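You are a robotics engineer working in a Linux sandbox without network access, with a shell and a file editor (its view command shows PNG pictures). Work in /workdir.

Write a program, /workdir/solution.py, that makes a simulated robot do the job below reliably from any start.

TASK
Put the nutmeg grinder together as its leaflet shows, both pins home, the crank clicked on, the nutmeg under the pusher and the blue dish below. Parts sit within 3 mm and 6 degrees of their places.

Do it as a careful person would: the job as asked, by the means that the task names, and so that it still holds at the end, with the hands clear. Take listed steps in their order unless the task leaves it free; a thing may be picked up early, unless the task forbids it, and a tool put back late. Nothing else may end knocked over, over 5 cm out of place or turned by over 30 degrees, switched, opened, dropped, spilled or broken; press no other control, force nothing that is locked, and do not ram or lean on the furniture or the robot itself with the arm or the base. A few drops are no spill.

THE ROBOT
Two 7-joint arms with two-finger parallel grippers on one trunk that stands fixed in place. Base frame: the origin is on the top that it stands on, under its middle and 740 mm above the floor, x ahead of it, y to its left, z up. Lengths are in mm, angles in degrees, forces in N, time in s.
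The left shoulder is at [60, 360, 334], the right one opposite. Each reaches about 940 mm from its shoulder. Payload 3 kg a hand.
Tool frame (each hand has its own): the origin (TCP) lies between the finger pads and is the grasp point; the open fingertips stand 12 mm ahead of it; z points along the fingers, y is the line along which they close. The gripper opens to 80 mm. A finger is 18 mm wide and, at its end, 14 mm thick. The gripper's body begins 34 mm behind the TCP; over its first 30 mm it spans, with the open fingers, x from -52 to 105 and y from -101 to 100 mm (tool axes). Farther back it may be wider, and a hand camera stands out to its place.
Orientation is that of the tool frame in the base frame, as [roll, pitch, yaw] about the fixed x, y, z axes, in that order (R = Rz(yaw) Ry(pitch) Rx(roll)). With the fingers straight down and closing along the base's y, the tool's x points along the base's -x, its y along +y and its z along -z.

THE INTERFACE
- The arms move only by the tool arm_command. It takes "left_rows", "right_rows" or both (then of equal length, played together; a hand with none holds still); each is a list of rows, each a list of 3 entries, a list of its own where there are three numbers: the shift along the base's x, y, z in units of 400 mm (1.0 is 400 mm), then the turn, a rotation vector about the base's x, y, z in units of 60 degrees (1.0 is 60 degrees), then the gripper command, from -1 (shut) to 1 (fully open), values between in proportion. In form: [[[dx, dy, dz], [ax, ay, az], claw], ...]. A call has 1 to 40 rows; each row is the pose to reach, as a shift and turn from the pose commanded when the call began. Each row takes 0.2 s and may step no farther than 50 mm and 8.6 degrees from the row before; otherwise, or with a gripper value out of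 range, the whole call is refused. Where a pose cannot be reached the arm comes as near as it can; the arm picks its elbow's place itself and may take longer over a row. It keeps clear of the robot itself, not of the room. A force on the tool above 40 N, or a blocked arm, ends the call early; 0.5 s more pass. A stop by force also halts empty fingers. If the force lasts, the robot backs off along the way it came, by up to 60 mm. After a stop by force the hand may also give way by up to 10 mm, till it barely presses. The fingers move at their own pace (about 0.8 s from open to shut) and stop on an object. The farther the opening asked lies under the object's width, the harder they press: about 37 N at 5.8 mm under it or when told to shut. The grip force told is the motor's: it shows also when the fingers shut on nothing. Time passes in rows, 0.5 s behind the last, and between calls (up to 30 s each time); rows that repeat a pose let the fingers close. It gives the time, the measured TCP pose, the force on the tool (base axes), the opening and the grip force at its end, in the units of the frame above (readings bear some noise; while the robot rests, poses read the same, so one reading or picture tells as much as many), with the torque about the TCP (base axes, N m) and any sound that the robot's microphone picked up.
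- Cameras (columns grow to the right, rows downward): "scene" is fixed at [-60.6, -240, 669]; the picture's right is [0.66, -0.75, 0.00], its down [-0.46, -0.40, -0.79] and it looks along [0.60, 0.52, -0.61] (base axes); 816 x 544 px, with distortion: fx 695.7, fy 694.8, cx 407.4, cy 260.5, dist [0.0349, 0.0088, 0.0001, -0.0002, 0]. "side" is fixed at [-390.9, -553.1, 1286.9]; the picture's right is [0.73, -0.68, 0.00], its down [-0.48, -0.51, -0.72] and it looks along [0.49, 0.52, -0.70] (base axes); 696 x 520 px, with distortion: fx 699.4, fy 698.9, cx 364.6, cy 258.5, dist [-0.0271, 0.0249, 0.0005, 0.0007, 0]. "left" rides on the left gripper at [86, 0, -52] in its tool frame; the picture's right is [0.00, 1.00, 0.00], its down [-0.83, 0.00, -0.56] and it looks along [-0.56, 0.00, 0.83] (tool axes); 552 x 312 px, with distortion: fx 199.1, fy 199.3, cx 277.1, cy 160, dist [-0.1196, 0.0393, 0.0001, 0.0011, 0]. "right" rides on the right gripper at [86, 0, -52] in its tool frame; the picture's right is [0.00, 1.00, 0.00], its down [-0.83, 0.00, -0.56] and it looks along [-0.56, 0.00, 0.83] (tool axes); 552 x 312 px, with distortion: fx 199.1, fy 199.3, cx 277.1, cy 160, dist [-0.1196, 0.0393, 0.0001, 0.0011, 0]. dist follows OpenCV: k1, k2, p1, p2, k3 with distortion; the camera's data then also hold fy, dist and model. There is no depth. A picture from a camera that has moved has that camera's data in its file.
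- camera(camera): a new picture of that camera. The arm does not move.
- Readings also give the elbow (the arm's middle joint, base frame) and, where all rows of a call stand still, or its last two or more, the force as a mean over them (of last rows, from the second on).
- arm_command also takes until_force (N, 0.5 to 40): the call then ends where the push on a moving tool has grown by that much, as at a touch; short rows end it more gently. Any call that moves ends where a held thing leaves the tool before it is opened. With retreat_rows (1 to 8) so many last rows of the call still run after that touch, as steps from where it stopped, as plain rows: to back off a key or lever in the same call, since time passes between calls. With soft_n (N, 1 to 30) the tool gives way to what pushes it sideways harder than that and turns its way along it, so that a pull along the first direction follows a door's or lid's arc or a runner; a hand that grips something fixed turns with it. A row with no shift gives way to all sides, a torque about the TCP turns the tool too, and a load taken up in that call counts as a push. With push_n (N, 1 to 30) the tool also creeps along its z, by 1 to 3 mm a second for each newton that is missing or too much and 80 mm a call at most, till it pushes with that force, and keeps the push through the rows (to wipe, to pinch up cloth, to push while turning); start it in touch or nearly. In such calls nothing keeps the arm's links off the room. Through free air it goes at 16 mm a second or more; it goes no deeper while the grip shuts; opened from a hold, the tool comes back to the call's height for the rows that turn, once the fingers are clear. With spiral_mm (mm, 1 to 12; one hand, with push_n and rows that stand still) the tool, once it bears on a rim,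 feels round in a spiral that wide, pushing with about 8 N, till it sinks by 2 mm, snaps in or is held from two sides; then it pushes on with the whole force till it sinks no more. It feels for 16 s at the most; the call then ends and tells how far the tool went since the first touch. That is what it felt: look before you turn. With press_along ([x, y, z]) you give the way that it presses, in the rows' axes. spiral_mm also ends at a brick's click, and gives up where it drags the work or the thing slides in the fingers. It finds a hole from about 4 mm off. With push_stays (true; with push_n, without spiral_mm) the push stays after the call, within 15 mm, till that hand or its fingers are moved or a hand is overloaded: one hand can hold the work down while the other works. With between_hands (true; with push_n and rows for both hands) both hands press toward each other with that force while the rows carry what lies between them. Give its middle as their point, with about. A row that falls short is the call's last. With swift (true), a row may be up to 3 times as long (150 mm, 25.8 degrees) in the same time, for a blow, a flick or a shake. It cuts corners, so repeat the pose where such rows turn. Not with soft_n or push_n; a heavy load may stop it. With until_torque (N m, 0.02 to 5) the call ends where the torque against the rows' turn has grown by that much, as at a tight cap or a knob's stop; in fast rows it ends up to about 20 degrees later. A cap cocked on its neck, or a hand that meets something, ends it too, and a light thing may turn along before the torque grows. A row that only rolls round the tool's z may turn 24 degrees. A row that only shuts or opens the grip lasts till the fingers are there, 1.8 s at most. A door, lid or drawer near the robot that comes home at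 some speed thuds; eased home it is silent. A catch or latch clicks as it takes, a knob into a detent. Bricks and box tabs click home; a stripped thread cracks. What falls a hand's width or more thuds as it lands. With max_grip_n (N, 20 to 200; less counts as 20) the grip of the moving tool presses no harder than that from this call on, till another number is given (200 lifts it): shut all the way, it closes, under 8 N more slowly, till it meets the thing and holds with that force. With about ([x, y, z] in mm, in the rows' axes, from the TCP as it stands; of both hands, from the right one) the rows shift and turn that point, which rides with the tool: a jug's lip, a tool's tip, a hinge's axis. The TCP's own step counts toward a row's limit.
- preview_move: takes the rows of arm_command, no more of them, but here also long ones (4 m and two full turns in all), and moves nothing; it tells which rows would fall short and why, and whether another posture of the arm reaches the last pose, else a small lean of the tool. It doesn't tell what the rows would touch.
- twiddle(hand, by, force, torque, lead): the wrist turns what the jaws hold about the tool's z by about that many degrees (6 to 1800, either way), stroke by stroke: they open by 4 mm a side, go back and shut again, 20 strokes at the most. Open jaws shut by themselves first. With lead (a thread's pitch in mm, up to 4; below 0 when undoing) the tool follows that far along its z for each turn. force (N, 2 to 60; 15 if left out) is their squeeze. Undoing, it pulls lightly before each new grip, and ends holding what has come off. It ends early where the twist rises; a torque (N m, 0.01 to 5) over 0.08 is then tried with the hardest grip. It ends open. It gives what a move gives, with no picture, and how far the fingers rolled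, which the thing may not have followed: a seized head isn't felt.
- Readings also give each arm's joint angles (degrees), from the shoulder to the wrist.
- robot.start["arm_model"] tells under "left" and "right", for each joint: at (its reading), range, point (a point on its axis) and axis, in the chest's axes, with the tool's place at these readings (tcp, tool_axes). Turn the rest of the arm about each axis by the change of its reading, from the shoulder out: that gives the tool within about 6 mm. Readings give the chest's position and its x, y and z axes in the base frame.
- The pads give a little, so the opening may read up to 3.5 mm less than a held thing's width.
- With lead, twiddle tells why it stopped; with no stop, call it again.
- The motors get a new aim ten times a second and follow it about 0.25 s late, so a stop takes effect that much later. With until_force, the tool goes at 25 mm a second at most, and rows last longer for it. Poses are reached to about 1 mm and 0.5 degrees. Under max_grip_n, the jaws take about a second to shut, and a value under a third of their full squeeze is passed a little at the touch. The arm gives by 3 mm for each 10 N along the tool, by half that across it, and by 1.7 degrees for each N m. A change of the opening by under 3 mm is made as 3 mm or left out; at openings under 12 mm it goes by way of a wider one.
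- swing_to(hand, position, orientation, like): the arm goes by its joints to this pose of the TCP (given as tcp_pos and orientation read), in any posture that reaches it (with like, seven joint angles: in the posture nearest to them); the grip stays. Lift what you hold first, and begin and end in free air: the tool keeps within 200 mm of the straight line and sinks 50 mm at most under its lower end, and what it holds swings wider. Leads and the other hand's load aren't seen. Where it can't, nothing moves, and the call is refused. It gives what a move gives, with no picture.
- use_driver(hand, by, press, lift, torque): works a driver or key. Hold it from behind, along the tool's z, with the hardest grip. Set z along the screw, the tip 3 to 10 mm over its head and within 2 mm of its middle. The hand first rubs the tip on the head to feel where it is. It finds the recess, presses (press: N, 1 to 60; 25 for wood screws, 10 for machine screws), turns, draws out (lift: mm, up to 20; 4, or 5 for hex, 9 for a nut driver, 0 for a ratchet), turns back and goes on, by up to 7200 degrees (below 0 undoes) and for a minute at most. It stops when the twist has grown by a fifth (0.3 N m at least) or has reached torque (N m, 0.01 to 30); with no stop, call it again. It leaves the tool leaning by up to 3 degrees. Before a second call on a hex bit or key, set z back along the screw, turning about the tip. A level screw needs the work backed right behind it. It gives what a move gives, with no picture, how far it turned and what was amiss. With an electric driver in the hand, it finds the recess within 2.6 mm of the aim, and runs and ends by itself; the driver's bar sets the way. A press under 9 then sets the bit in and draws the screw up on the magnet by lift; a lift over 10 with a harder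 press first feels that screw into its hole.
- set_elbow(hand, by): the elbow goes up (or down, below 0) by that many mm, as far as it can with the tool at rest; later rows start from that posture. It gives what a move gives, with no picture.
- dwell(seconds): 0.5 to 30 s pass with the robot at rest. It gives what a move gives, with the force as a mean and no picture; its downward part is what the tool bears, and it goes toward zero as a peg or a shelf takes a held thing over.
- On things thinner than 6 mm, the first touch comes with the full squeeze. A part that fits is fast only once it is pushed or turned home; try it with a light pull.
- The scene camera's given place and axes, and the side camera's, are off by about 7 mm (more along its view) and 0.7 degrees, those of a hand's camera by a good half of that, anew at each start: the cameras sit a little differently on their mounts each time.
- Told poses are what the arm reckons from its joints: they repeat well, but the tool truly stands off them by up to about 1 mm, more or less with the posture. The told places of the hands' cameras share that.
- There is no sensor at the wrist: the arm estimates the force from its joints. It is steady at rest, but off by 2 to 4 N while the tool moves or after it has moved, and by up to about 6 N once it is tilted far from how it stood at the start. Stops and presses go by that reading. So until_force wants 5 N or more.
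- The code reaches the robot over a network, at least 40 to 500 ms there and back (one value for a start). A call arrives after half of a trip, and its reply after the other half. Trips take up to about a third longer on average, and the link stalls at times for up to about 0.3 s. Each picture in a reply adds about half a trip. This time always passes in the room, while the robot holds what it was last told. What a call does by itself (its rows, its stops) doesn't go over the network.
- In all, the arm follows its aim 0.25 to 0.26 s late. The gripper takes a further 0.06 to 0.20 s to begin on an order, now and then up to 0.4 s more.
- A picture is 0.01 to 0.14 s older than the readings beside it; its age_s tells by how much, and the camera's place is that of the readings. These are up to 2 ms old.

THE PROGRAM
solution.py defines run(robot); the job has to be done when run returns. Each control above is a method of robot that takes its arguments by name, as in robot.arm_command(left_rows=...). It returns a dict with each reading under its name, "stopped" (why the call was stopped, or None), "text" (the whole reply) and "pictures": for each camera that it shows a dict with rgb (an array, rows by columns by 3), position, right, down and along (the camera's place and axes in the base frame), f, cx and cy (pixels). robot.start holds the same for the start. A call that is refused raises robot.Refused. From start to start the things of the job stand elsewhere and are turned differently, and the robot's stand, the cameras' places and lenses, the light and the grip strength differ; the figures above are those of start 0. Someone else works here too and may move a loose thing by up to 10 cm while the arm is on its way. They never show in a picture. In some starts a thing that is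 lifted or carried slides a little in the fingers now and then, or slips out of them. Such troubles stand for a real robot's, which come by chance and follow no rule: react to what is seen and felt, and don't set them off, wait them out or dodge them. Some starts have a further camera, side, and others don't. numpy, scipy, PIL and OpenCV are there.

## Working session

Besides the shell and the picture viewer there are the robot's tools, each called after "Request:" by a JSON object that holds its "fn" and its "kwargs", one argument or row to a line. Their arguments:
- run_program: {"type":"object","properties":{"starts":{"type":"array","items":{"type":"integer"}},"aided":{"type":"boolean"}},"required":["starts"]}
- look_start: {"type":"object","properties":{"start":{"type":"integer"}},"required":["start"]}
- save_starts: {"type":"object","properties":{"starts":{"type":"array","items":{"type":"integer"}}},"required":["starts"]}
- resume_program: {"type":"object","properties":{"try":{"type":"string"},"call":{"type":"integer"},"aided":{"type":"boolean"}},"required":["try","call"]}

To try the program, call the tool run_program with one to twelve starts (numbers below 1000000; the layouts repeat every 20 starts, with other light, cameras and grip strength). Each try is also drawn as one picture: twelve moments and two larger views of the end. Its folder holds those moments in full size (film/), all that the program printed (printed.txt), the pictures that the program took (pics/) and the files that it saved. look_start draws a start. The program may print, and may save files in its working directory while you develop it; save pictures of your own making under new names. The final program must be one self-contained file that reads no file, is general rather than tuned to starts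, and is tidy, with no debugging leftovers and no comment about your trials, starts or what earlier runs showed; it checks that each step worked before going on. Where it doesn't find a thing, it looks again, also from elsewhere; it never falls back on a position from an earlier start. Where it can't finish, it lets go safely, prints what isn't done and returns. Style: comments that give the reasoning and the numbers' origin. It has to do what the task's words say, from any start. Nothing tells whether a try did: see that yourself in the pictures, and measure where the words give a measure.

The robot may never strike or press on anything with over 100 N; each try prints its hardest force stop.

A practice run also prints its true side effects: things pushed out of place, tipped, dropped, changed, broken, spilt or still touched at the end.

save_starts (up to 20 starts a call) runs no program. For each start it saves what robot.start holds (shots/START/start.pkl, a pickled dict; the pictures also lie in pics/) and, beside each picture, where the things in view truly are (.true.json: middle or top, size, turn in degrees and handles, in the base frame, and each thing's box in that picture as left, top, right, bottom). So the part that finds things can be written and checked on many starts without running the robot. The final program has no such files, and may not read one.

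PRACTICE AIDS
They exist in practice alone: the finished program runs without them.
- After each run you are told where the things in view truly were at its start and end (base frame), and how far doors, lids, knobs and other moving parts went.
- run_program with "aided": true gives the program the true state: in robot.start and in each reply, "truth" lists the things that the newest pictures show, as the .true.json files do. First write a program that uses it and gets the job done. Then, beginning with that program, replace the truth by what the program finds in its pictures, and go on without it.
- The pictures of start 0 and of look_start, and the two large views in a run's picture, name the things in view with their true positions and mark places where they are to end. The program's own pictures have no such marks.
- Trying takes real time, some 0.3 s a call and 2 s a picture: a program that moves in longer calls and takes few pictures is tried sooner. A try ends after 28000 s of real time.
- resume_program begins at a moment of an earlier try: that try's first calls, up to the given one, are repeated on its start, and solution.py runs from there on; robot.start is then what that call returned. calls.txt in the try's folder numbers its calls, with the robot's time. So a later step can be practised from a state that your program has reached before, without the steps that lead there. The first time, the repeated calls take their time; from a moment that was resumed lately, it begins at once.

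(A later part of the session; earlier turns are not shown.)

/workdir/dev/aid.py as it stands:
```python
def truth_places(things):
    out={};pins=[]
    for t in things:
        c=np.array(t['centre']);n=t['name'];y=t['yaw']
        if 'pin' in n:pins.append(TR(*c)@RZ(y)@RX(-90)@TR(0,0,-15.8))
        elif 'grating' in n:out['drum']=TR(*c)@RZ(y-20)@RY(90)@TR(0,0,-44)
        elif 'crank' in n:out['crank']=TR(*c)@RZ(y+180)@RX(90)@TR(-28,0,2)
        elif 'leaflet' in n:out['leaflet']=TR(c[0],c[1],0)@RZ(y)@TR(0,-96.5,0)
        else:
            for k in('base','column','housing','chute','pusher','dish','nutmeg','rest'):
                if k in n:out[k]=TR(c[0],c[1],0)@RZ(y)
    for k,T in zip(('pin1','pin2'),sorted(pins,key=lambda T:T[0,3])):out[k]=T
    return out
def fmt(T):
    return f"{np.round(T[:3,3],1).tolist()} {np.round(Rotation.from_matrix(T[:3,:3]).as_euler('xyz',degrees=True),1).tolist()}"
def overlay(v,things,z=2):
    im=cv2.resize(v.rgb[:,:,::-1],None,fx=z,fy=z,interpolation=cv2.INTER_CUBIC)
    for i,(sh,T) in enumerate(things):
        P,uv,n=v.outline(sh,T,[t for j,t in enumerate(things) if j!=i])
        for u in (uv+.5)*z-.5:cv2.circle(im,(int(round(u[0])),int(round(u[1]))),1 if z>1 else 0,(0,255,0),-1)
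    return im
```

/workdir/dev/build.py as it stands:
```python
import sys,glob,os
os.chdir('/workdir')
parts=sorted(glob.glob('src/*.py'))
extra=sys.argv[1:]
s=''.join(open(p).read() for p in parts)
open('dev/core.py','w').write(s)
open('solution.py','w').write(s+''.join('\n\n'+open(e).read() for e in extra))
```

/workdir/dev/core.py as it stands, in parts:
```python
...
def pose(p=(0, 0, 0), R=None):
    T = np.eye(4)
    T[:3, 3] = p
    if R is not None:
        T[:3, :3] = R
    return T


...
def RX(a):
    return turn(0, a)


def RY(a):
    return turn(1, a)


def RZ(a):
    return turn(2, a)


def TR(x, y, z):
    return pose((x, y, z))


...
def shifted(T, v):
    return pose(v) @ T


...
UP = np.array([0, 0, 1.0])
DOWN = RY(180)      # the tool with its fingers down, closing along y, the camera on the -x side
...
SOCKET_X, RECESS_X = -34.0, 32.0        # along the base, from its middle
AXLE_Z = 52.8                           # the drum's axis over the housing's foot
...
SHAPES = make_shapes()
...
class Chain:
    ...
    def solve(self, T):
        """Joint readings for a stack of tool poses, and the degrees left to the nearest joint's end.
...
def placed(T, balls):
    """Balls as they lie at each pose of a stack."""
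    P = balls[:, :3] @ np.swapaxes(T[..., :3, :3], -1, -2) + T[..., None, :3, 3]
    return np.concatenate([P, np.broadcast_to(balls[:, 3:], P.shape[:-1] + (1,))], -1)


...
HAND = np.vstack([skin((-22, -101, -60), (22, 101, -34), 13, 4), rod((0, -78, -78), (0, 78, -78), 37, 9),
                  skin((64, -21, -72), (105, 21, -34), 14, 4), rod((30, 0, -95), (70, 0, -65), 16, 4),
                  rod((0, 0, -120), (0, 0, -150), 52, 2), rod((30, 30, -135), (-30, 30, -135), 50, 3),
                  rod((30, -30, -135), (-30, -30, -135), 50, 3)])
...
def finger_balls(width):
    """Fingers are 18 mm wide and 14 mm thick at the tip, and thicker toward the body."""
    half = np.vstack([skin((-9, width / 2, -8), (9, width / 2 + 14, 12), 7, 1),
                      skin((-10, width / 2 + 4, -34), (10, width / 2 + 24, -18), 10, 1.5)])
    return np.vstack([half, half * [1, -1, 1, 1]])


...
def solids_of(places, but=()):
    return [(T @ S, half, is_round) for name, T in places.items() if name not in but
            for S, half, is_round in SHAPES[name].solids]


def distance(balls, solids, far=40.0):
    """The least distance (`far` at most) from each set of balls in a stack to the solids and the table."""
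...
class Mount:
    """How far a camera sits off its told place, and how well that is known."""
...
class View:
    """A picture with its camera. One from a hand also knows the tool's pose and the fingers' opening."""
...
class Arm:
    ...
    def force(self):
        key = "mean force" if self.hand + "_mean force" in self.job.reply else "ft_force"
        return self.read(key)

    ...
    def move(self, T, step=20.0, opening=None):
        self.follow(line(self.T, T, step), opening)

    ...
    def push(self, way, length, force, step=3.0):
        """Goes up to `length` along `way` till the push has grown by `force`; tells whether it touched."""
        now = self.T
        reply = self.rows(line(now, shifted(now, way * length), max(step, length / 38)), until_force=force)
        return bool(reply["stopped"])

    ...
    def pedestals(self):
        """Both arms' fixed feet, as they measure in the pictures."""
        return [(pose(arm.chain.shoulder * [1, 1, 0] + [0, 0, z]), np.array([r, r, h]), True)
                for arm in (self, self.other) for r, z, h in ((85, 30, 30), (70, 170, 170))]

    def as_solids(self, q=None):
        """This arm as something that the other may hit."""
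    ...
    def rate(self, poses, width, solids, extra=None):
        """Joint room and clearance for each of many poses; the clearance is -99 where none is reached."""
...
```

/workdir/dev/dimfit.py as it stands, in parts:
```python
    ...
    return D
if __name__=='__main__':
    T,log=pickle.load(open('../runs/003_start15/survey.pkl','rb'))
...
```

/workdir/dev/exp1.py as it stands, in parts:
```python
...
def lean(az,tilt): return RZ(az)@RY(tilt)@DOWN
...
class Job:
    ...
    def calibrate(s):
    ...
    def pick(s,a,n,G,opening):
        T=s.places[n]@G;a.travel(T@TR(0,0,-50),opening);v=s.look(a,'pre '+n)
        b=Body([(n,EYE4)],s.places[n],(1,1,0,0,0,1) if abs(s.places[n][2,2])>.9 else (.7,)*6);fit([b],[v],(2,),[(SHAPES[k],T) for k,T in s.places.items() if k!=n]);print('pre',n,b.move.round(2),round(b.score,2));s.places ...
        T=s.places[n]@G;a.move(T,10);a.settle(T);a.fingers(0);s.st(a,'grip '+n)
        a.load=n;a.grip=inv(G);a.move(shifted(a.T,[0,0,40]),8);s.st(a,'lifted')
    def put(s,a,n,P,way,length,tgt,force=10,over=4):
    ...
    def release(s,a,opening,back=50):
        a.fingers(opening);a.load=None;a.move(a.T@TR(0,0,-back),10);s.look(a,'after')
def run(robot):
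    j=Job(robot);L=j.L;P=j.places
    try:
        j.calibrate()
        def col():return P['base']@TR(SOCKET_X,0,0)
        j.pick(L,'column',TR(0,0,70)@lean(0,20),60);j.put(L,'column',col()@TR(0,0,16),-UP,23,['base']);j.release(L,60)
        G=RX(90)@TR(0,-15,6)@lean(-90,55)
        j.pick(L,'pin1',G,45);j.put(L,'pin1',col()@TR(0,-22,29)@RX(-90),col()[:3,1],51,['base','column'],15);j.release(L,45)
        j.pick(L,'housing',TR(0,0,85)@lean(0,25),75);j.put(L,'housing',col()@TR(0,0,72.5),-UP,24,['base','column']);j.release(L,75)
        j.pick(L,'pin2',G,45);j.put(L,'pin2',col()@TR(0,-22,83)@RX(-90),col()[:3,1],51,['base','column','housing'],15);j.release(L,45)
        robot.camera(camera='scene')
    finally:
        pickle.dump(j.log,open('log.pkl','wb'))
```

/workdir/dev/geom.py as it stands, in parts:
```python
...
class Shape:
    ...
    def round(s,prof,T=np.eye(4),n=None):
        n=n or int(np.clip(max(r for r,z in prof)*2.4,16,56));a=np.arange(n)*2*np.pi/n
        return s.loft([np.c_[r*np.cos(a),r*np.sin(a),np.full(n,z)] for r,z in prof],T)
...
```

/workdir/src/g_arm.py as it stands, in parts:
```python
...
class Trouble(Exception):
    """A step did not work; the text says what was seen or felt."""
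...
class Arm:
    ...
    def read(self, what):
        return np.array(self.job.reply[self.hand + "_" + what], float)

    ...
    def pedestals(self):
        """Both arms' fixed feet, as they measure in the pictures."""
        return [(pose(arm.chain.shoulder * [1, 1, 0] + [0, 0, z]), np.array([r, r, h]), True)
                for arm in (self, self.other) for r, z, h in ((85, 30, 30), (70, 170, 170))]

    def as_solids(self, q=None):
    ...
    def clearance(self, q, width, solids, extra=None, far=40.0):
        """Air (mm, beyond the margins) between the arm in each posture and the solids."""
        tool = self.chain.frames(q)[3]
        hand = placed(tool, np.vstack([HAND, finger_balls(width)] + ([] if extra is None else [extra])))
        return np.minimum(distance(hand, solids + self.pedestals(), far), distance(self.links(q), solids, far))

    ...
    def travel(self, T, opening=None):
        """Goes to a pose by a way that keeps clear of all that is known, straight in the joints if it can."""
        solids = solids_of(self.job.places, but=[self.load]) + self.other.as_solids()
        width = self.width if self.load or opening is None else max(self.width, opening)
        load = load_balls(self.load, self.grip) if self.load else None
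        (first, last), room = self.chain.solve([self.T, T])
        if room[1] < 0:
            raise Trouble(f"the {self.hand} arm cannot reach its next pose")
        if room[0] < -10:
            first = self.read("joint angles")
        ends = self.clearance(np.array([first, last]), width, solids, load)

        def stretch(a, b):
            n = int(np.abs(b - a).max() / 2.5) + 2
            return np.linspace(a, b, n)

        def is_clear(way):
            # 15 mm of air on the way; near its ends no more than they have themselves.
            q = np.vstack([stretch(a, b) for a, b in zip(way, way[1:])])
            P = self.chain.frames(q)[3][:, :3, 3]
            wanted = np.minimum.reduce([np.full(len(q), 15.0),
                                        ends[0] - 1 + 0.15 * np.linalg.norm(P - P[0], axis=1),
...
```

View /workdir/pics/a.png

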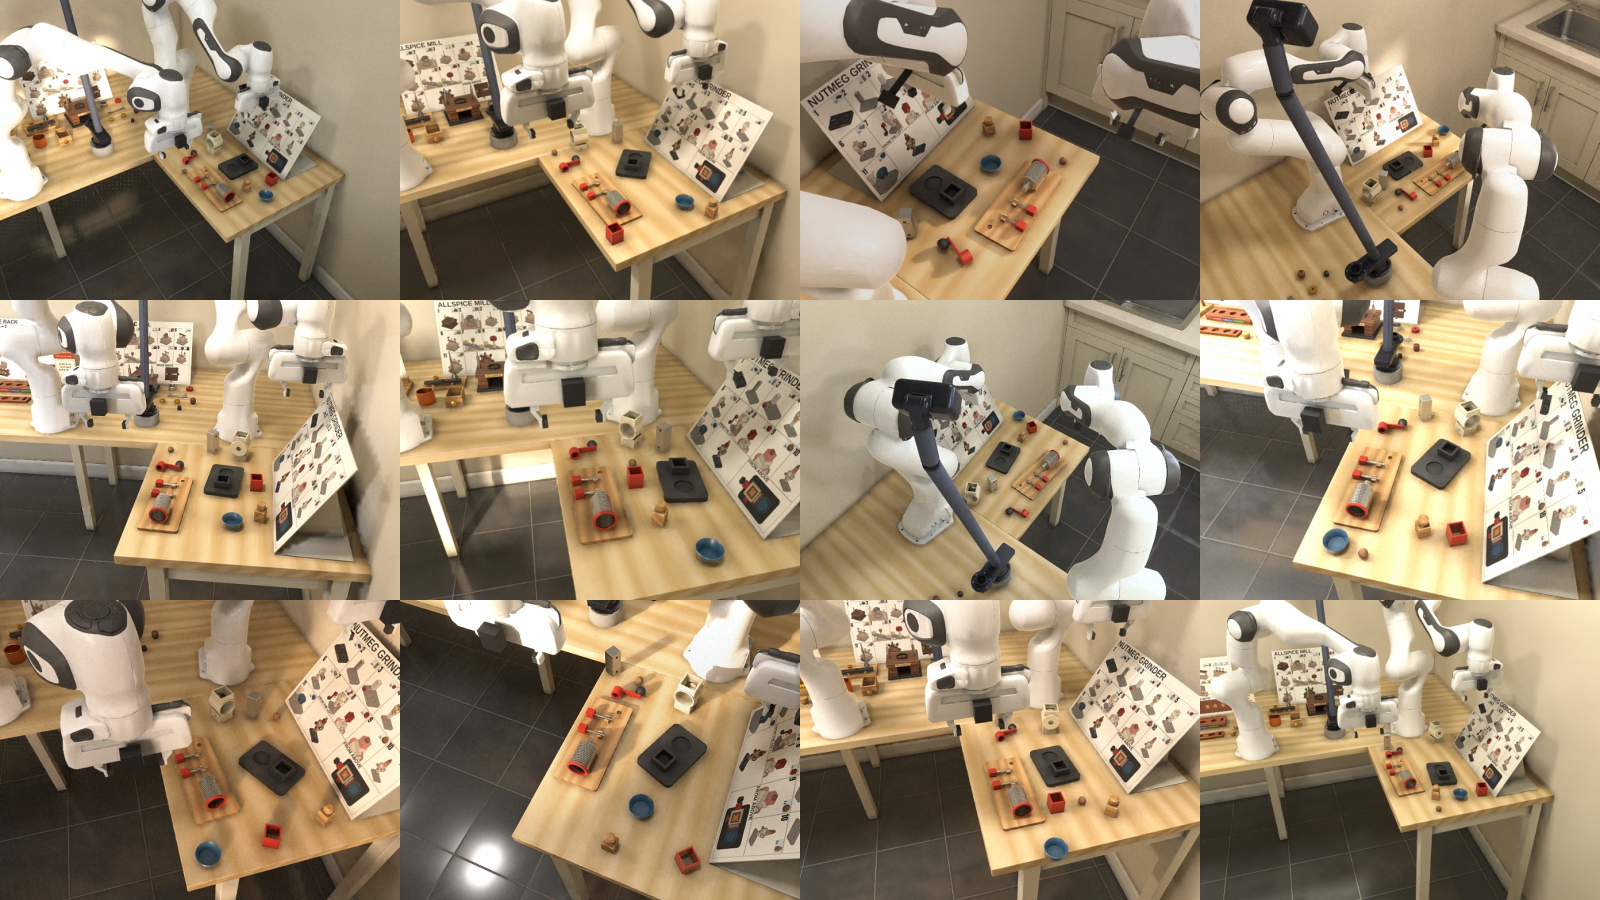

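```bash
cd /workdir; python3 - <<'EOF'
s=open('src/g_arm.py').read()
s=s.replace('''        """Both arms' fixed feet, as they measure in the pictures."""
        return [(pose(arm.chain.shoulder * [1, 1, 0] + [0, 0, z]), np.array([r, r, h]), True)
                for arm in (self, self.other) for r, z, h in ((85, 30, 30), (70, 170, 170))]
''','''        """Both arms' fixed feet and the camera mast between them, as they measure in the pictures."""
        feet = [(pose(arm.chain.shoulder * [1, 1, 0] + [0, 0, z]), np.array([r, r, h]), True)
                for arm in (self, self.other) for r, z, h in ((85, 30, 30), (70, 170, 170))]
        between = (self.chain.shoulder + self.other.chain.shoulder) / 2
        return feet + [(pose(between), np.array([60, 60, 600]), True)]
''')
s=s.replace('''        ends = self.clearance(np.array([first, last]), width, solids, load)
''','''        ends = self.clearance(np.array([first, last]), width, solids, load)
        if ends[1] < -3:
            raise Trouble(f"something is in the way of the {self.hand} arm")
''')
open('src/g_arm.py','w').write(s)
s=open('dev/exp1.py').read()
s=s.replace("        j.calibrate()\n","        j.R.travel(TR(480,-220,300)@DOWN)\n        j.calibrate()\n")
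s=s.replace("        robot.camera(camera='scene')\n","""        j.pick(L,'drum',RY(-90)@TR(17,0,1)@lean(180,35),75);j.put(L,'drum',col()@TR(39.5+20,0,72.5+AXLE_Z)@RZ(180)@RY(90),-col()[:3,0],52,['base','column','housing'],10,0);j.release(L,75)
        robot.camera(camera='scene')
""")
open('dev/exp1.py','w').write(s)
EOF
python3 dev/build.py dev/aid.py dev/exp1.py
```

```text
(no output)
```

Request:
{"fn": "run_program", "kwargs": {
  "starts": [0],
  "aided": true
}}

```text
start 0: the program crashed; ended at 65 s after 43 calls; force stops 0; side effects: grater pin is still touched; picture: runs/006_start0/film.png
truly, at the start (base frame, mm): iron grinder base middle [438.0, 352.0, 20.0], turned 0.0 degrees; square column middle [305.0, 348.0, 40.0], turned 3.0 degrees; lock pin middle [385.0, 148.0, 19.0], turned 11.0 degrees; grinder housing middle [184.0, 179.0, 47.0], turned -108.0 degrees; lock pin middle [434.0, 157.0, 19.0], turned 11.0 degrees; grating drum middle [505.0, 185.0, 39.0], turned -149.0 degrees; feed chute middle [656.0, 302.0, 21.0], turned 90.0 degrees; round nutmeg middle [228.0, 291.0, 11.0], turned 177.0 degrees; wooden pusher middle [355.0, 443.0, 30.0], turned 177.0 degrees; blue catch dish middle [568.0, 309.0, 12.0], turned -136.0 degrees; red grinder crank middle [265.0, 178.0, 14.0], turned -90.0 degrees; grinder leaflet middle [452.0, 581.0, 133.0], turned 0.0 degrees; drum rest middle [446.0, 174.0, 11.0], turned 11.0 degrees
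truly, at the end (base frame, mm): iron grinder base middle [438.0, 352.0, 20.0], turned 0.0 degrees; square column middle [404.0, 352.0, 56.0], turned 0.0 degrees; lock pin middle [384.0, 148.0, 59.0], turned 11.0 degrees; grinder housing middle [184.0, 179.0, 47.0], turned -108.0 degrees; lock pin middle [434.0, 157.0, 19.0], turned 11.0 degrees; grating drum middle [505.0, 185.0, 39.0], turned -82.0 degrees; feed chute middle [656.0, 302.0, 21.0], turned 90.0 degrees; round nutmeg middle [228.0, 291.0, 11.0], turned 177.0 degrees; wooden pusher middle [355.0, 443.0, 30.0], turned 177.0 degrees; blue catch dish middle [568.0, 309.0, 12.0], turned -136.0 degrees; red grinder crank middle [265.0, 178.0, 14.0], turned -90.0 degrees; drum rest middle [446.0, 174.0, 11.0], turned 11.0 degrees
 [0.0, 0.0, 3.3] 0.47
housing [182.3, 177.1, 0.0] [-0.0, 0.0, -107.5] 0.54
chute [655.8, 302.4, -0.0] [0.0, -0.0, 89.3] 0.6
pusher [354.7, 443.1, 0.0] [-0.0, -0.0, 176.9] 0.49
dish [567.7, 309.8, 0.0] [0.0, 0.0, -136.0] 0.44
pin1 [387.2, 132.6, 18.0] [-90.3, 0.4, 11.6] 0.5
pin2 [436.2, 142.1, 18.6] [-88.4, 0.2, 11.8] 0.52
drum [547.9, 193.4, 38.1] [-172.4, 89.8, 18.4] 0.59
crank [266.3, 150.9, 14.1] [90.5, 0.1, 89.9] 0.56
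pre column [-0.07  0.29  0.   -0.   -0.    0.24] 0.42
grip column [304.5, 349.1, 70.2] [179.9, -20.0, -176.7] F [ 0.  -1.8  0.2] w 30.0 q [-11.  -2.  13. 170.   4.  32.   2.]
lifted [303.4, 349.2, 110.4] [-180.0, -20.1, -176.7] F [-0.1 -0.6 -1.8] w 30.0 q [-10. -13.  13. 170.   7.  42.  -0.]
put column held [ 0.78  0.23  0.18 -0.06 -0.2   0.05] 0.74 target [0.01 0.2  0.   0.   0.   0.14] 0.52 [-0.17  0.03  0.08  0.   -0.01  0.  ]
before [403.9, 352.5, 112.5] [-179.6, -20.3, -180.0] F [ 0.2 -2.1 -1.4] w 30.0 q [-11.   2.  12. 152.   0.  46.   1.]
   stop: stopped in row 11 (left hand): the force on the tool changed by as much as was asked; the commanded pose now lies on the row's line, as far along as the tool got
pushed [403.9, 352.4, 86.4] [-179.6, -20.2, 180.0] F [ 0.3 -0.9 -0.5] w 30.0 q [-11.   6.  12. 152.  -1.  42.   2.]
  off [-0.5  -0.24  0.5 ]
pre pin1 [ 0.01 -0.05  0.69 -0.31  0.    0.01] 0.44
grip pin1 [390.4, 118.2, 24.5] [-179.3, -53.9, 100.8] F [-0.5 -0.5 -0.2] w 17.3 q [ 29.  40.  18. 117. -35.  80.  -6.]
lifted [389.7, 119.0, 64.7] [-179.2, -53.9, 100.8] F [-1.9 -0.7 -1.4] w 17.3 q [ 29.  34.  19. 119. -34.  83.  -8.]
Traceback (most recent call last):
  File "solution.py", line 841, in run
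    j.pick(L,'pin1',G,45);j.put(L,'pin1',col()@TR(0,-22,29)@RX(-90),col()[:3,1],51,['base','column'],15);j.release(L,45)
                          ~~~~~^^^^^^^^^^^^^^^^^^^^^^^^^^^^^^^^^^^^^^^^^^^^^^^^^^^^^^^^^^^^^^^^^^^^^^^^^
  File "solution.py", line 823, in put
    a.travel(shifted(P@inv(a.grip),-way*(length+25)));T=shifted(P@inv(a.grip),-way*(length+4));a.move(T,10);a.settle(T);v=s.look(a,'put '+n)
    ~~~~~~~~^^^^^^^^^^^^^^^^^^^^^^^^^^^^^^^^^^^^^^^^^
  File "solution.py", line 714, in travel
    raise Trouble(f"something is in the way of the {self.hand} arm")
<run_path>.Trouble: something is in the way of the left arm
```

```bash
cd /workdir; python3 - <<'EOF'
s=open('dev/exp1.py').read()
open('dev/expjob.py','w').write(s[:s.index('def run(robot)')])
open('dev/exp1.py','w').write(s[s.index('def run(robot)'):])
EOF
cat > dev/exp2.py <<'EOF'
def run(robot):
    j=Job(robot);L=j.L;P=j.places
    j.R.travel(TR(480,-220,300)@DOWN)
    for nm,R in (('0',lean(0,0)),('t30',lean(0,30)),('t55',lean(0,55)),('t70',lean(0,70)),('t80',lean(0,80)),('t-35',lean(-180,-35)),('t-50',lean(-180,-50)),('r45',lean(-90,0)@RX(45)),('r-45',lean(-90,0)@RX(-45))):
        T=TR(560,272,100)@R
        try:
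            L.travel(T,0)
        except Trouble as e:print(nm,e);continue
        q,_=L.chain.solve(T);hb=placed(T,np.vstack([HAND,finger_balls(0)]));low=100-(hb[:,2]-hb[:,3]).min()
        L.move(shifted(T,[0,0,min(0,low+30-100)]));L.push(-UP,70,6,2);print(nm,'model',low.round(1),'touch',fmt(L.T),L.force(),L.read('moment'));L.move(T)
EOF
python3 dev/build.py dev/aid.py dev/expjob.py dev/exp2.py; python3 - <<'EOF'
import json
for i in (2,13,6):
    print(i,[(t['name'][-6:],t['centre'][:2]) for t in json.load(open(f'/workdir/shots/{i}/pics/000_scene.true.json'))['things']])
EOF
```

```text
2 [('r base', [365.0, 346.0]), ('column', [198.0, 375.0]), ('ck pin', [412.0, 158.0]), ('ousing', [173.0, 231.0]), ('ck pin', [462.0, 159.0]), ('g drum', [537.0, 176.0]), (' chute', [638.0, 117.0]), ('nutmeg', [170.0, 134.0]), ('pusher', [689.0, 405.0]), ('h dish', [618.0, 364.0]), (' crank', [263.0, 152.0]), ('eaflet', [452.0, 560.0]), ('m rest', [477.0, 174.0])]
13 [('r base', [368.0, 352.0]), ('column', [213.0, 293.0]), ('ck pin', [455.0, 176.0]), ('ousing', [220.0, 414.0]), ('ck pin', [505.0, 176.0]), ('g drum', [579.0, 191.0]), (' chute', [515.0, 426.0]), ('nutmeg', [295.0, 242.0]), ('pusher', [575.0, 328.0]), ('h dish', [629.0, 414.0]), (' crank', [226.0, 173.0]), ('eaflet', [441.0, 576.0]), ('m rest', [519.0, 191.0])]
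6 [('r base', [380.0, 332.0]), ('column', [199.0, 280.0]), ('ck pin', [432.0, 162.0]), ('ousing', [234.0, 376.0]), ('ck pin', [482.0, 159.0]), ('g drum', [558.0, 170.0]), (' chute', [401.0, 428.0]), ('nutmeg', [215.0, 134.0]), ('pusher', [546.0, 439.0]), ('h dish', [577.0, 363.0]), (' crank', [323.0, 151.0]), ('eaflet', [468.0, 574.0]), ('m rest', [498.0, 173.0])]
```

Request:
{"fn": "run_program", "kwargs": {
  "starts": [2],
  "aided": true
}}

```text
start 2: the program ran to its end; ended at 97 s after 40 calls; force stops 0; side effects: none; picture: runs/007_start2/film.png
truly, at the start (base frame, mm): iron grinder base middle [365.0, 346.0, 20.0], turned 139.0 degrees; square column middle [198.0, 375.0, 40.0], turned -179.0 degrees; lock pin middle [412.0, 158.0, 19.0], turned 2.0 degrees; grinder housing middle [173.0, 231.0, 47.0], turned -96.0 degrees; lock pin middle [462.0, 159.0, 19.0], turned 2.0 degrees; grating drum middle [537.0, 176.0, 39.0], turned -158.0 degrees; feed chute middle [638.0, 117.0, 21.0], turned -89.0 degrees; round nutmeg middle [170.0, 134.0, 11.0], turned 114.0 degrees; wooden pusher middle [689.0, 405.0, 30.0], turned -67.0 degrees; blue catch dish middle [618.0, 364.0, 12.0], turned -168.0 degrees; red grinder crank middle [263.0, 152.0, 14.0], turned -89.0 degrees; grinder leaflet middle [452.0, 560.0, 133.0], turned 0.0 degrees; drum rest middle [477.0, 174.0, 11.0], turned 2.0 degrees
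truly, at the end (base frame, mm): iron grinder base middle [365.0, 346.0, 20.0], turned 139.0 degrees; square column middle [198.0, 375.0, 40.0], turned -179.0 degrees; lock pin middle [412.0, 158.0, 19.0], turned 2.0 degrees; grinder housing middle [173.0, 231.0, 47.0], turned -96.0 degrees; lock pin middle [462.0, 159.0, 19.0], turned 2.0 degrees; grating drum middle [536.0, 176.0, 39.0], turned -88.0 degrees; feed chute middle [638.0, 117.0, 21.0], turned -89.0 degrees; round nutmeg middle [170.0, 134.0, 11.0], turned 114.0 degrees; wooden pusher middle [689.0, 405.0, 30.0], turned -67.0 degrees; blue catch dish middle [618.0, 364.0, 12.0], turned -168.0 degrees; red grinder crank middle [263.0, 152.0, 14.0], turned -89.0 degrees; drum rest middle [477.0, 174.0, 11.0], turned 2.0 degrees; grinder leaflet middle [452.0, 560.0, 133.0], turned 0.0 degrees
   stop: stopped in row 11 (left hand): the force on the tool changed by as much as was asked; the commanded pose now lies on the row's line, as far along as the tool got
0 model 13.0 touch [560.0, 272.2, 27.0] [-179.5, -0.1, -179.7] [-1.   0.1  1.1] [-0.14 -0.2  -0.18]
   stop: stopped in row 8 (left hand): the force on the tool changed by as much as was asked; the commanded pose now lies on the row's line, as far along as the tool got
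t30 model 15.9 touch [560.4, 271.9, 34.4] [-179.8, -29.9, 179.6] [-1.6 -0.2  0.9] [ 0.06 -0.27 -0.12]
   stop: stopped in row 17 (left hand): the force on the tool changed by as much as was asked; the commanded pose now lies on the row's line, as far along as the tool got
t55 model 15.3 touch [560.3, 272.3, 16.5] [179.8, -55.0, -179.8] [-0.6 -1.   1. ] [ 0.19 -0.27 -0.26]
   stop: stopped in row 17 (left hand): the force on the tool changed by as much as was asked; the commanded pose now lies on the row's line, as far along as the tool got
t70 model 32.0 touch [560.5, 272.2, 33.0] [-179.4, -70.0, 179.8] [ 1.6  1.2 -0.7] [ 0.11 -0.12  0.07]
   stop: stopped in row 24 (left hand): the force on the tool changed by as much as was asked; the commanded pose now lies on the row's line, as far along as the tool got
t80 model 56.1 touch [560.3, 271.8, 43.5] [-179.2, -80.3, 179.5] [0.8 1.  0.9] [ 0.08 -0.52  0.04]
   stop: stopped in row 20 (left hand): the force on the tool changed by as much as was asked; the commanded pose now lies on the row's line, as far along as the tool got
t-35 model 36.4 touch [561.1, 271.2, 33.2] [179.4, 34.9, -0.3] [-1.6  0.7  1. ] [-0.02 -0.2  -0.01]
   stop: stopped in row 29 (left hand): the force on the tool changed by as much as was asked; the commanded pose now lies on the row's line, as far along as the tool got
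t-50 model 62.6 touch [560.7, 271.4, 41.3] [179.8, 50.1, -0.2] [0.1 0.  1.9] [ 0.19 -0.44 -0.04]
   stop: stopped in row 23 (left hand): the force on the tool changed by as much as was asked; the commanded pose now lies on the row's line, as far along as the tool got
r45 model 51.4 touch [560.2, 271.7, 41.1] [-135.1, 0.1, 90.1] [-0.2  1.4  0.3] [ 0.06 -0.06  0.  ]
   stop: stopped in row 23 (left hand): the force on the tool changed by as much as was asked; the commanded pose now lies on the row's line, as far along as the tool got
r-45 model 51.4 touch [559.7, 272.0, 39.9] [135.5, -0.1, 89.9] [-2.3  0.2 -0.5] [-0.14 -0.31 -0.22]
```

```bash
cd /workdir; cat > dev/exp2.py <<'EOF'
def run(robot):
    j=Job(robot);L=j.L;P=j.places
    j.R.travel(TR(480,-220,300)@DOWN)
    S=solids_of(P)
    for t in (0,30,55,65,75,85):
        C=np.array([TR(x,y,20)@lean(az,t) for x in range(200,720,25) for y in range(230,450,25) for az in (0,-30,-60,-90)])
        q,room=L.chain.solve(C);C=C[room>12];q=q[room>12]
        up=TR(0,0,500);b=placed(up@C,np.vstack([HAND,finger_balls(0)]));air=distance(b,[(up@T,h,r) for T,h,r in S+L.pedestals()],60)
        T=shifted(C[air.argmax()],[0,0,80]);L.travel(T,0)
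        hb=placed(T,np.vstack([HAND,finger_balls(0)]));low=100-(hb[:,2]-hb[:,3]).min()
        L.move(shifted(T,[0,0,min(0,low+20-100)]));L.push(-UP,70,6,2);print(t,'air',air.max().round(),'model',low.round(1),'touch',fmt(L.T));L.move(T)
EOF
python3 dev/build.py dev/aid.py dev/expjob.py dev/exp2.py
```

```text
(no output)
```

Request:
{"fn": "run_program", "kwargs": {
  "starts": [2],
  "aided": true
}}

```text
start 2: the program ran to its end; ended at 54 s after 25 calls; force stops 0; side effects: none; picture: runs/008_start2/film.png
truly, at the start (base frame, mm): iron grinder base middle [365.0, 346.0, 20.0], turned 139.0 degrees; square column middle [198.0, 375.0, 40.0], turned -179.0 degrees; lock pin middle [412.0, 158.0, 19.0], turned 2.0 degrees; grinder housing middle [173.0, 231.0, 47.0], turned -96.0 degrees; lock pin middle [462.0, 159.0, 19.0], turned 2.0 degrees; grating drum middle [537.0, 176.0, 39.0], turned -158.0 degrees; feed chute middle [638.0, 117.0, 21.0], turned -89.0 degrees; round nutmeg middle [170.0, 134.0, 11.0], turned 114.0 degrees; wooden pusher middle [689.0, 405.0, 30.0], turned -67.0 degrees; blue catch dish middle [618.0, 364.0, 12.0], turned -168.0 degrees; red grinder crank middle [263.0, 152.0, 14.0], turned -89.0 degrees; grinder leaflet middle [452.0, 560.0, 133.0], turned 0.0 degrees; drum rest middle [477.0, 174.0, 11.0], turned 2.0 degrees
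truly, at the end (base frame, mm): iron grinder base middle [365.0, 346.0, 20.0], turned 139.0 degrees; square column middle [198.0, 375.0, 40.0], turned -179.0 degrees; lock pin middle [412.0, 158.0, 19.0], turned 2.0 degrees; grinder housing middle [173.0, 231.0, 47.0], turned -96.0 degrees; lock pin middle [462.0, 159.0, 19.0], turned 2.0 degrees; grating drum middle [537.0, 176.0, 39.0], turned -88.0 degrees; feed chute middle [638.0, 117.0, 21.0], turned -89.0 degrees; round nutmeg middle [170.0, 134.0, 11.0], turned 114.0 degrees; wooden pusher middle [689.0, 405.0, 30.0], turned -67.0 degrees; blue catch dish middle [618.0, 364.0, 12.0], turned -168.0 degrees; red grinder crank middle [263.0, 152.0, 14.0], turned -89.0 degrees; drum rest middle [476.0, 174.0, 11.0], turned 2.0 degrees; grinder leaflet middle [452.0, 560.0, 133.0], turned 0.0 degrees
   stop: stopped in row 13 (left hand): the force on the tool changed by as much as was asked; the commanded pose now lies on the row's line, as far along as the tool got
0 air 32.0 model 13.0 touch [550.3, 280.9, 11.8] [-179.9, 0.0, 90.2]
   stop: stopped in row 13 (left hand): the force on the tool changed by as much as was asked; the commanded pose now lies on the row's line, as far along as the tool got
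30 air 43.0 model 15.9 touch [700.5, 279.9, 14.5] [179.9, -30.1, 150.1]
   stop: stopped in row 14 (left hand): the force on the tool changed by as much as was asked; the commanded pose now lies on the row's line, as far along as the tool got
55 air 32.0 model 15.3 touch [700.6, 330.1, 14.0] [179.7, -55.1, 120.7]
   stop: stopped in row 9 (left hand): the force on the tool changed by as much as was asked; the commanded pose now lies on the row's line, as far along as the tool got
65 air 12.0 model 20.1 touch [700.4, 355.2, 27.2] [-179.8, -64.6, 89.7]
   stop: stopped in row 19 (left hand): the arm was blocked (forearm on something outside); the commanded pose is now the measured one
75 air 11.0 model 44.0 touch [706.0, 354.0, 39.6] [175.9, -74.6, 93.9]
   stop: stopped in row 14 (left hand): the arm was blocked (forearm on something outside); the commanded pose is now the measured one
85 air 11.0 model 68.1 touch [705.9, 352.8, 73.3] [166.4, -84.5, 103.6]
```

```bash
cd /workdir
python3 - <<'EOF'
s=open('/workdir/dev/exp1.py').read()
s=s.replace("j.pick(L,'pin1',G,45);","j.pick(L,'pin1',RX(90)@TR(0,-15.5,6.5)@lean(-90,39),45);")
open('/workdir/dev/exp1.py','w').write(s)
s=open('/workdir/dev/expjob.py').read()
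s=s.replace("-way*(length+25)))","-way*(length+4)+UP*25))")
open('/workdir/dev/expjob.py','w').write(s)
EOF
python3 dev/build.py dev/aid.py dev/expjob.py dev/exp1.py
```

```text
(no output)
```

Request:
{"fn": "run_program", "kwargs": {
  "starts": [0],
  "aided": true
}}

```text
start 0: the program crashed; ended at 82 s after 56 calls; force stops 0; side effects: none; picture: runs/009_start0/film.png
truly, at the start (base frame, mm): iron grinder base middle [438.0, 352.0, 20.0], turned 0.0 degrees; square column middle [305.0, 348.0, 40.0], turned 3.0 degrees; lock pin middle [385.0, 148.0, 19.0], turned 11.0 degrees; grinder housing middle [184.0, 179.0, 47.0], turned -108.0 degrees; lock pin middle [434.0, 157.0, 19.0], turned 11.0 degrees; grating drum middle [505.0, 185.0, 39.0], turned -149.0 degrees; feed chute middle [656.0, 302.0, 21.0], turned 90.0 degrees; round nutmeg middle [228.0, 291.0, 11.0], turned 177.0 degrees; wooden pusher middle [355.0, 443.0, 30.0], turned 177.0 degrees; blue catch dish middle [568.0, 309.0, 12.0], turned -136.0 degrees; red grinder crank middle [265.0, 178.0, 14.0], turned -90.0 degrees; grinder leaflet middle [452.0, 581.0, 133.0], turned 0.0 degrees; drum rest middle [446.0, 174.0, 11.0], turned 11.0 degrees
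truly, at the end (base frame, mm): iron grinder base middle [438.0, 353.0, 20.0], turned -1.0 degrees; square column middle [404.0, 354.0, 56.0], turned -1.0 degrees; lock pin middle [404.0, 344.0, 29.0], turned 0.0 degrees; grinder housing middle [184.0, 179.0, 47.0], turned -108.0 degrees; lock pin middle [431.0, 156.0, 19.0], turned 5.0 degrees; grating drum middle [500.0, 183.0, 39.0], turned -81.0 degrees; feed chute middle [656.0, 302.0, 21.0], turned 90.0 degrees; round nutmeg middle [228.0, 291.0, 11.0], turned 177.0 degrees; wooden pusher middle [355.0, 443.0, 30.0], turned 177.0 degrees; blue catch dish middle [568.0, 309.0, 12.0], turned -136.0 degrees; red grinder crank middle [265.0, 178.0, 14.0], turned -90.0 degrees; drum rest middle [445.0, 173.0, 11.0], turned 10.0 degrees; grinder leaflet middle [452.0, 581.0, 133.0], turned 0.0 degrees
.   -0.    0.25] 0.45
grip column [303.9, 348.6, 69.2] [-179.5, -20.1, -177.0] F [ 0.5 -1.2  0. ] w 30.0 q [-11.  -2.  13. 170.   5.  32.   0.]
lifted [303.3, 348.3, 109.1] [-179.5, -20.1, -177.1] F [-0.3 -0.4 -1.1] w 30.0 q [-10. -12.  13. 170.   8.  42.  -1.]
put column held [ 0.39  0.29 -1.03 -0.14 -0.54  0.  ] 0.75 target [ 0.41  0.02  0.    0.   -0.    0.01] 0.54 [-0.2  -0.05  0.09  0.01 -0.02  0.  ]
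before [404.2, 352.7, 112.0] [-179.7, -20.4, -180.0] F [-0.7 -1.2 -2.3] w 30.0 q [-11.   2.  12. 152.   0.  46.   1.]
   stop: stopped in row 11 (left hand): the force on the tool changed by as much as was asked; the commanded pose now lies on the row's line, as far along as the tool got
pushed [404.0, 352.0, 85.2] [-179.7, -20.4, 179.9] F [-0.4 -0.1 -1.6] w 30.0 q [-11.   7.  12. 152.  -1.  42.   2.]
  off [ 0.12 -0.23  0.3 ]
pre pin1 [ 0.06 -0.12 -0.03  0.01 -0.13  0.01] 0.42
grip pin1 [391.4, 117.0, 25.0] [-179.5, -38.3, 101.4] F [-1.7 -0.2  2.3] w 17.3 q [ 27.  31.  16. 128. -33.  61.  -9.]
lifted [389.9, 117.2, 63.9] [-179.1, -38.7, 101.1] F [-1.2  0.2 -1.3] w 17.3 q [ 27.  25.  17. 130. -30.  65. -11.]
put pin1 held [ 1.02 -0.2   0.82  0.22  0.38 -0.22] 0.5 target [-0.1  -0.31  0.   -0.    0.    0.02] 0.57 [ 0.14  0.07  0.03 -0.    0.05  0.  ]
before [404.6, 257.8, 35.9] [179.7, -38.7, 89.8] F [-1.6  1.4 -2.4] w 17.3 q [ 19.  20.   8. 146. -53.  49. -15.]
   stop: stopped in row 20 (left hand): the force on the tool changed by as much as was asked; the commanded pose now lies on the row's line, as far along as the tool got
pushed [404.1, 312.5, 35.6] [179.7, -38.4, 89.6] F [-2.   0.6  0.2] w 17.3 q [ 15.  18.   4. 150. -60.  44. -16.]
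  off [ 0.05 -0.74  0.03]
Traceback (most recent call last):
  File "solution.py", line 844, in run
    j.pick(L,'housing',TR(0,0,85)@lean(0,25),75);j.put(L,'housing',col()@TR(0,0,72.5),-UP,24,['base','column']);j.release(L,75)
    ~~~~~~^^^^^^^^^^^^^^^^^^^^^^^^^^^^^^^^^^^^^^
  File "solution.py", line 818, in pick
    T=s.places[n]@G;a.travel(T@TR(0,0,-50),opening);v=s.look(a,'pre '+n)
                    ~~~~~~~~^^^^^^^^^^^^^^^^^^^^^^^
  File "solution.py", line 714, in travel
    raise Trouble(f"something is in the way of the {self.hand} arm")
<run_path>.Trouble: something is in the way of the left arm
```

```bash
cd /workdir; cat > dev/lg.py <<'EOF'
import sys;sys.path.insert(0,'/workdir/dev')
from core import *
exec(open('/workdir/dev/aid.py').read())
import pickle,glob
def load(run):
    d=glob.glob(f'/workdir/runs/{int(run):03d}_*')[0];out=[]
    for tag,pic,tool,w,places,ld,grip,fix in pickle.load(open(d+'/log.pkl','rb')):
        m=Mount(4,.5);m.fix=fix;v=View(pic,m,tool,w);P=dict(places)
        if ld:P[ld]=tool@grip
        out.append((tag,v,P))
    return out
if __name__=='__main__':
    L=load(sys.argv[1]);print([(i,l[0]) for i,l in enumerate(L)])
    if len(sys.argv)>2:
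        z=float(sys.argv[3]) if len(sys.argv)>3 else 1.4
        ims=[]
        for i in map(int,sys.argv[2].split(',')):
            tag,v,P=L[i];im=overlay(v,[(SHAPES[k],T) for k,T in P.items()],2) if len(sys.argv)<5 else cv2.resize(v.rgb[:,:,::-1],None,fx=2,fy=2,interpolation=cv2.INTER_CUBIC)
            im=cv2.resize(im[:,150:-150],None,fx=z/2,fy=z/2,interpolation=cv2.INTER_AREA);cv2.putText(im,f'{i} {tag}',(5,20),0,.6,(255,0,255),2);ims.append(im)
        n=3 if z<1.6 else 2
        while len(ims)%n and len(ims)>n:ims.append(ims[0]*0)
        cv2.imwrite('/workdir/pics/a.png',np.vstack([np.hstack(ims[k:k+n]) for k in range(0,len(ims),n)]))
EOF
python3 dev/lg.py 9 8,9,10,11,12,6
```

```text
[(0, 'cal'), (1, 'cal'), (2, 'cal'), (3, 'cal'), (4, 'cal'), (5, 'pre column'), (6, 'put column'), (7, 'in column'), (8, 'after'), (9, 'pre pin1'), (10, 'put pin1'), (11, 'in pin1'), (12, 'after')]
```

View /workdir/pics/a.png

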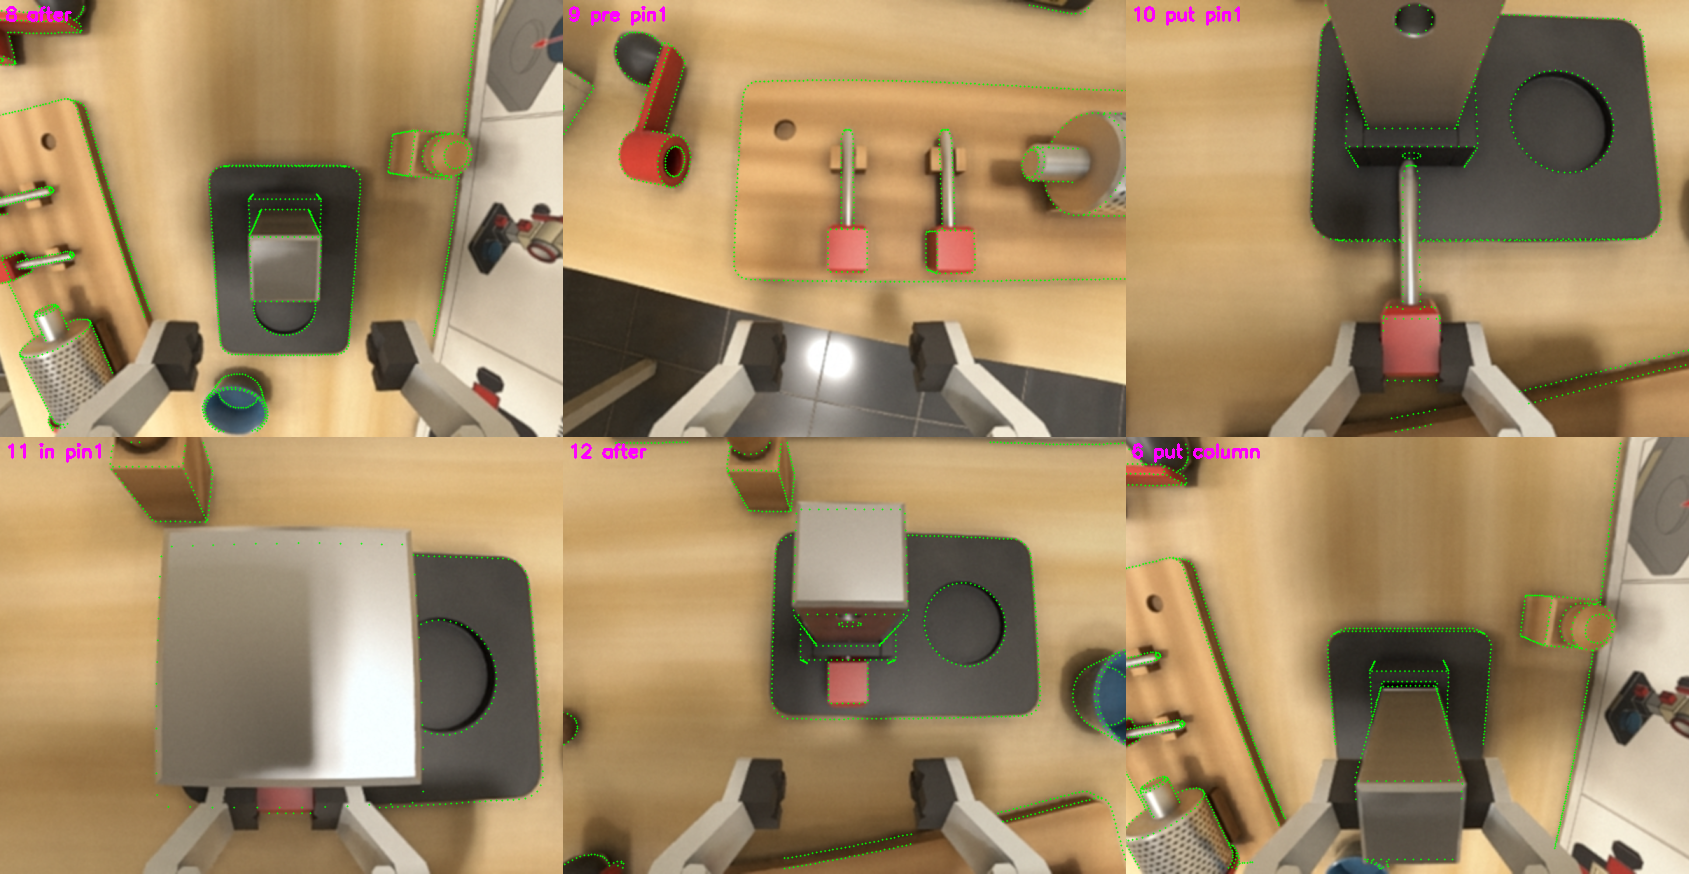

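```bash
cd /workdir
cat >> dev/expjob.py <<'EOF'
def best(j,a,n,Gs,P,way,length,w,ignore=()):
    S=solids_of(j.places,but=[n])+a.other.as_solids();Gs=np.array(Gs);T=j.places[n]@Gs;sc=np.full(len(Gs),99.)
    for X in(T,T@TR(0,0,-50),P@Gs,pose(-way*(length+4))@P@Gs):
        room,air=a.rate(X,w,S);sc=np.minimum(sc,np.minimum(room,air*3+8))
    print('best',n,sc.argmax(),sc.round());return Gs[sc.argmax()]
EOF
cat > dev/exp1.py <<'EOF'
def run(robot):
    j=Job(robot);L=j.L;P=j.places
    try:
        j.R.travel(TR(480,-220,300)@DOWN)
        j.calibrate()
        def col():return P['base']@TR(SOCKET_X,0,0)
        j.pick(L,'column',TR(0,0,70)@lean(0,20),60);j.put(L,'column',col()@TR(0,0,16),-UP,23,['base']);j.release(L,60)
        G=RX(90)@TR(0,-15,6)@lean(-90,55)
        j.pick(L,'pin1',RX(90)@TR(0,-15.5,6.5)@lean(-90,35),40);j.put(L,'pin1',col()@TR(0,-22,29)@RX(-90),col()[:3,1],51,['base','column'],8);j.release(L,45)
        Gh=best(j,L,'housing',[TR(*((0,0,86) if az%180==0 else (-2,0,79)))@lean(az,t) for az in(0,90,180,270) for t in(0,15,30,45)],col()@TR(0,0,72.5),-UP,24,75)
        j.pick(L,'housing',Gh,75);j.put(L,'housing',col()@TR(0,0,72.5),-UP,24,['base','column']);j.release(L,75)
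        j.pick(L,'pin2',G,45);j.put(L,'pin2',col()@TR(0,-22,83)@RX(-90),col()[:3,1],51,['base','column','housing'],8);j.release(L,45)
        j.pick(L,'drum',RY(-90)@TR(17,0,1)@lean(180,35),75);j.put(L,'drum',col()@TR(39.5+19,0,72.5+AXLE_Z)@RZ(180)@RY(90),-col()[:3,0],55,['base','column','housing'],10,0);j.release(L,75)
        robot.camera(camera='scene')
    finally:
        pickle.dump(j.log,open('log.pkl','wb'))
EOF
python3 dev/build.py dev/aid.py dev/expjob.py dev/exp1.py
```

```text
(no output)
```

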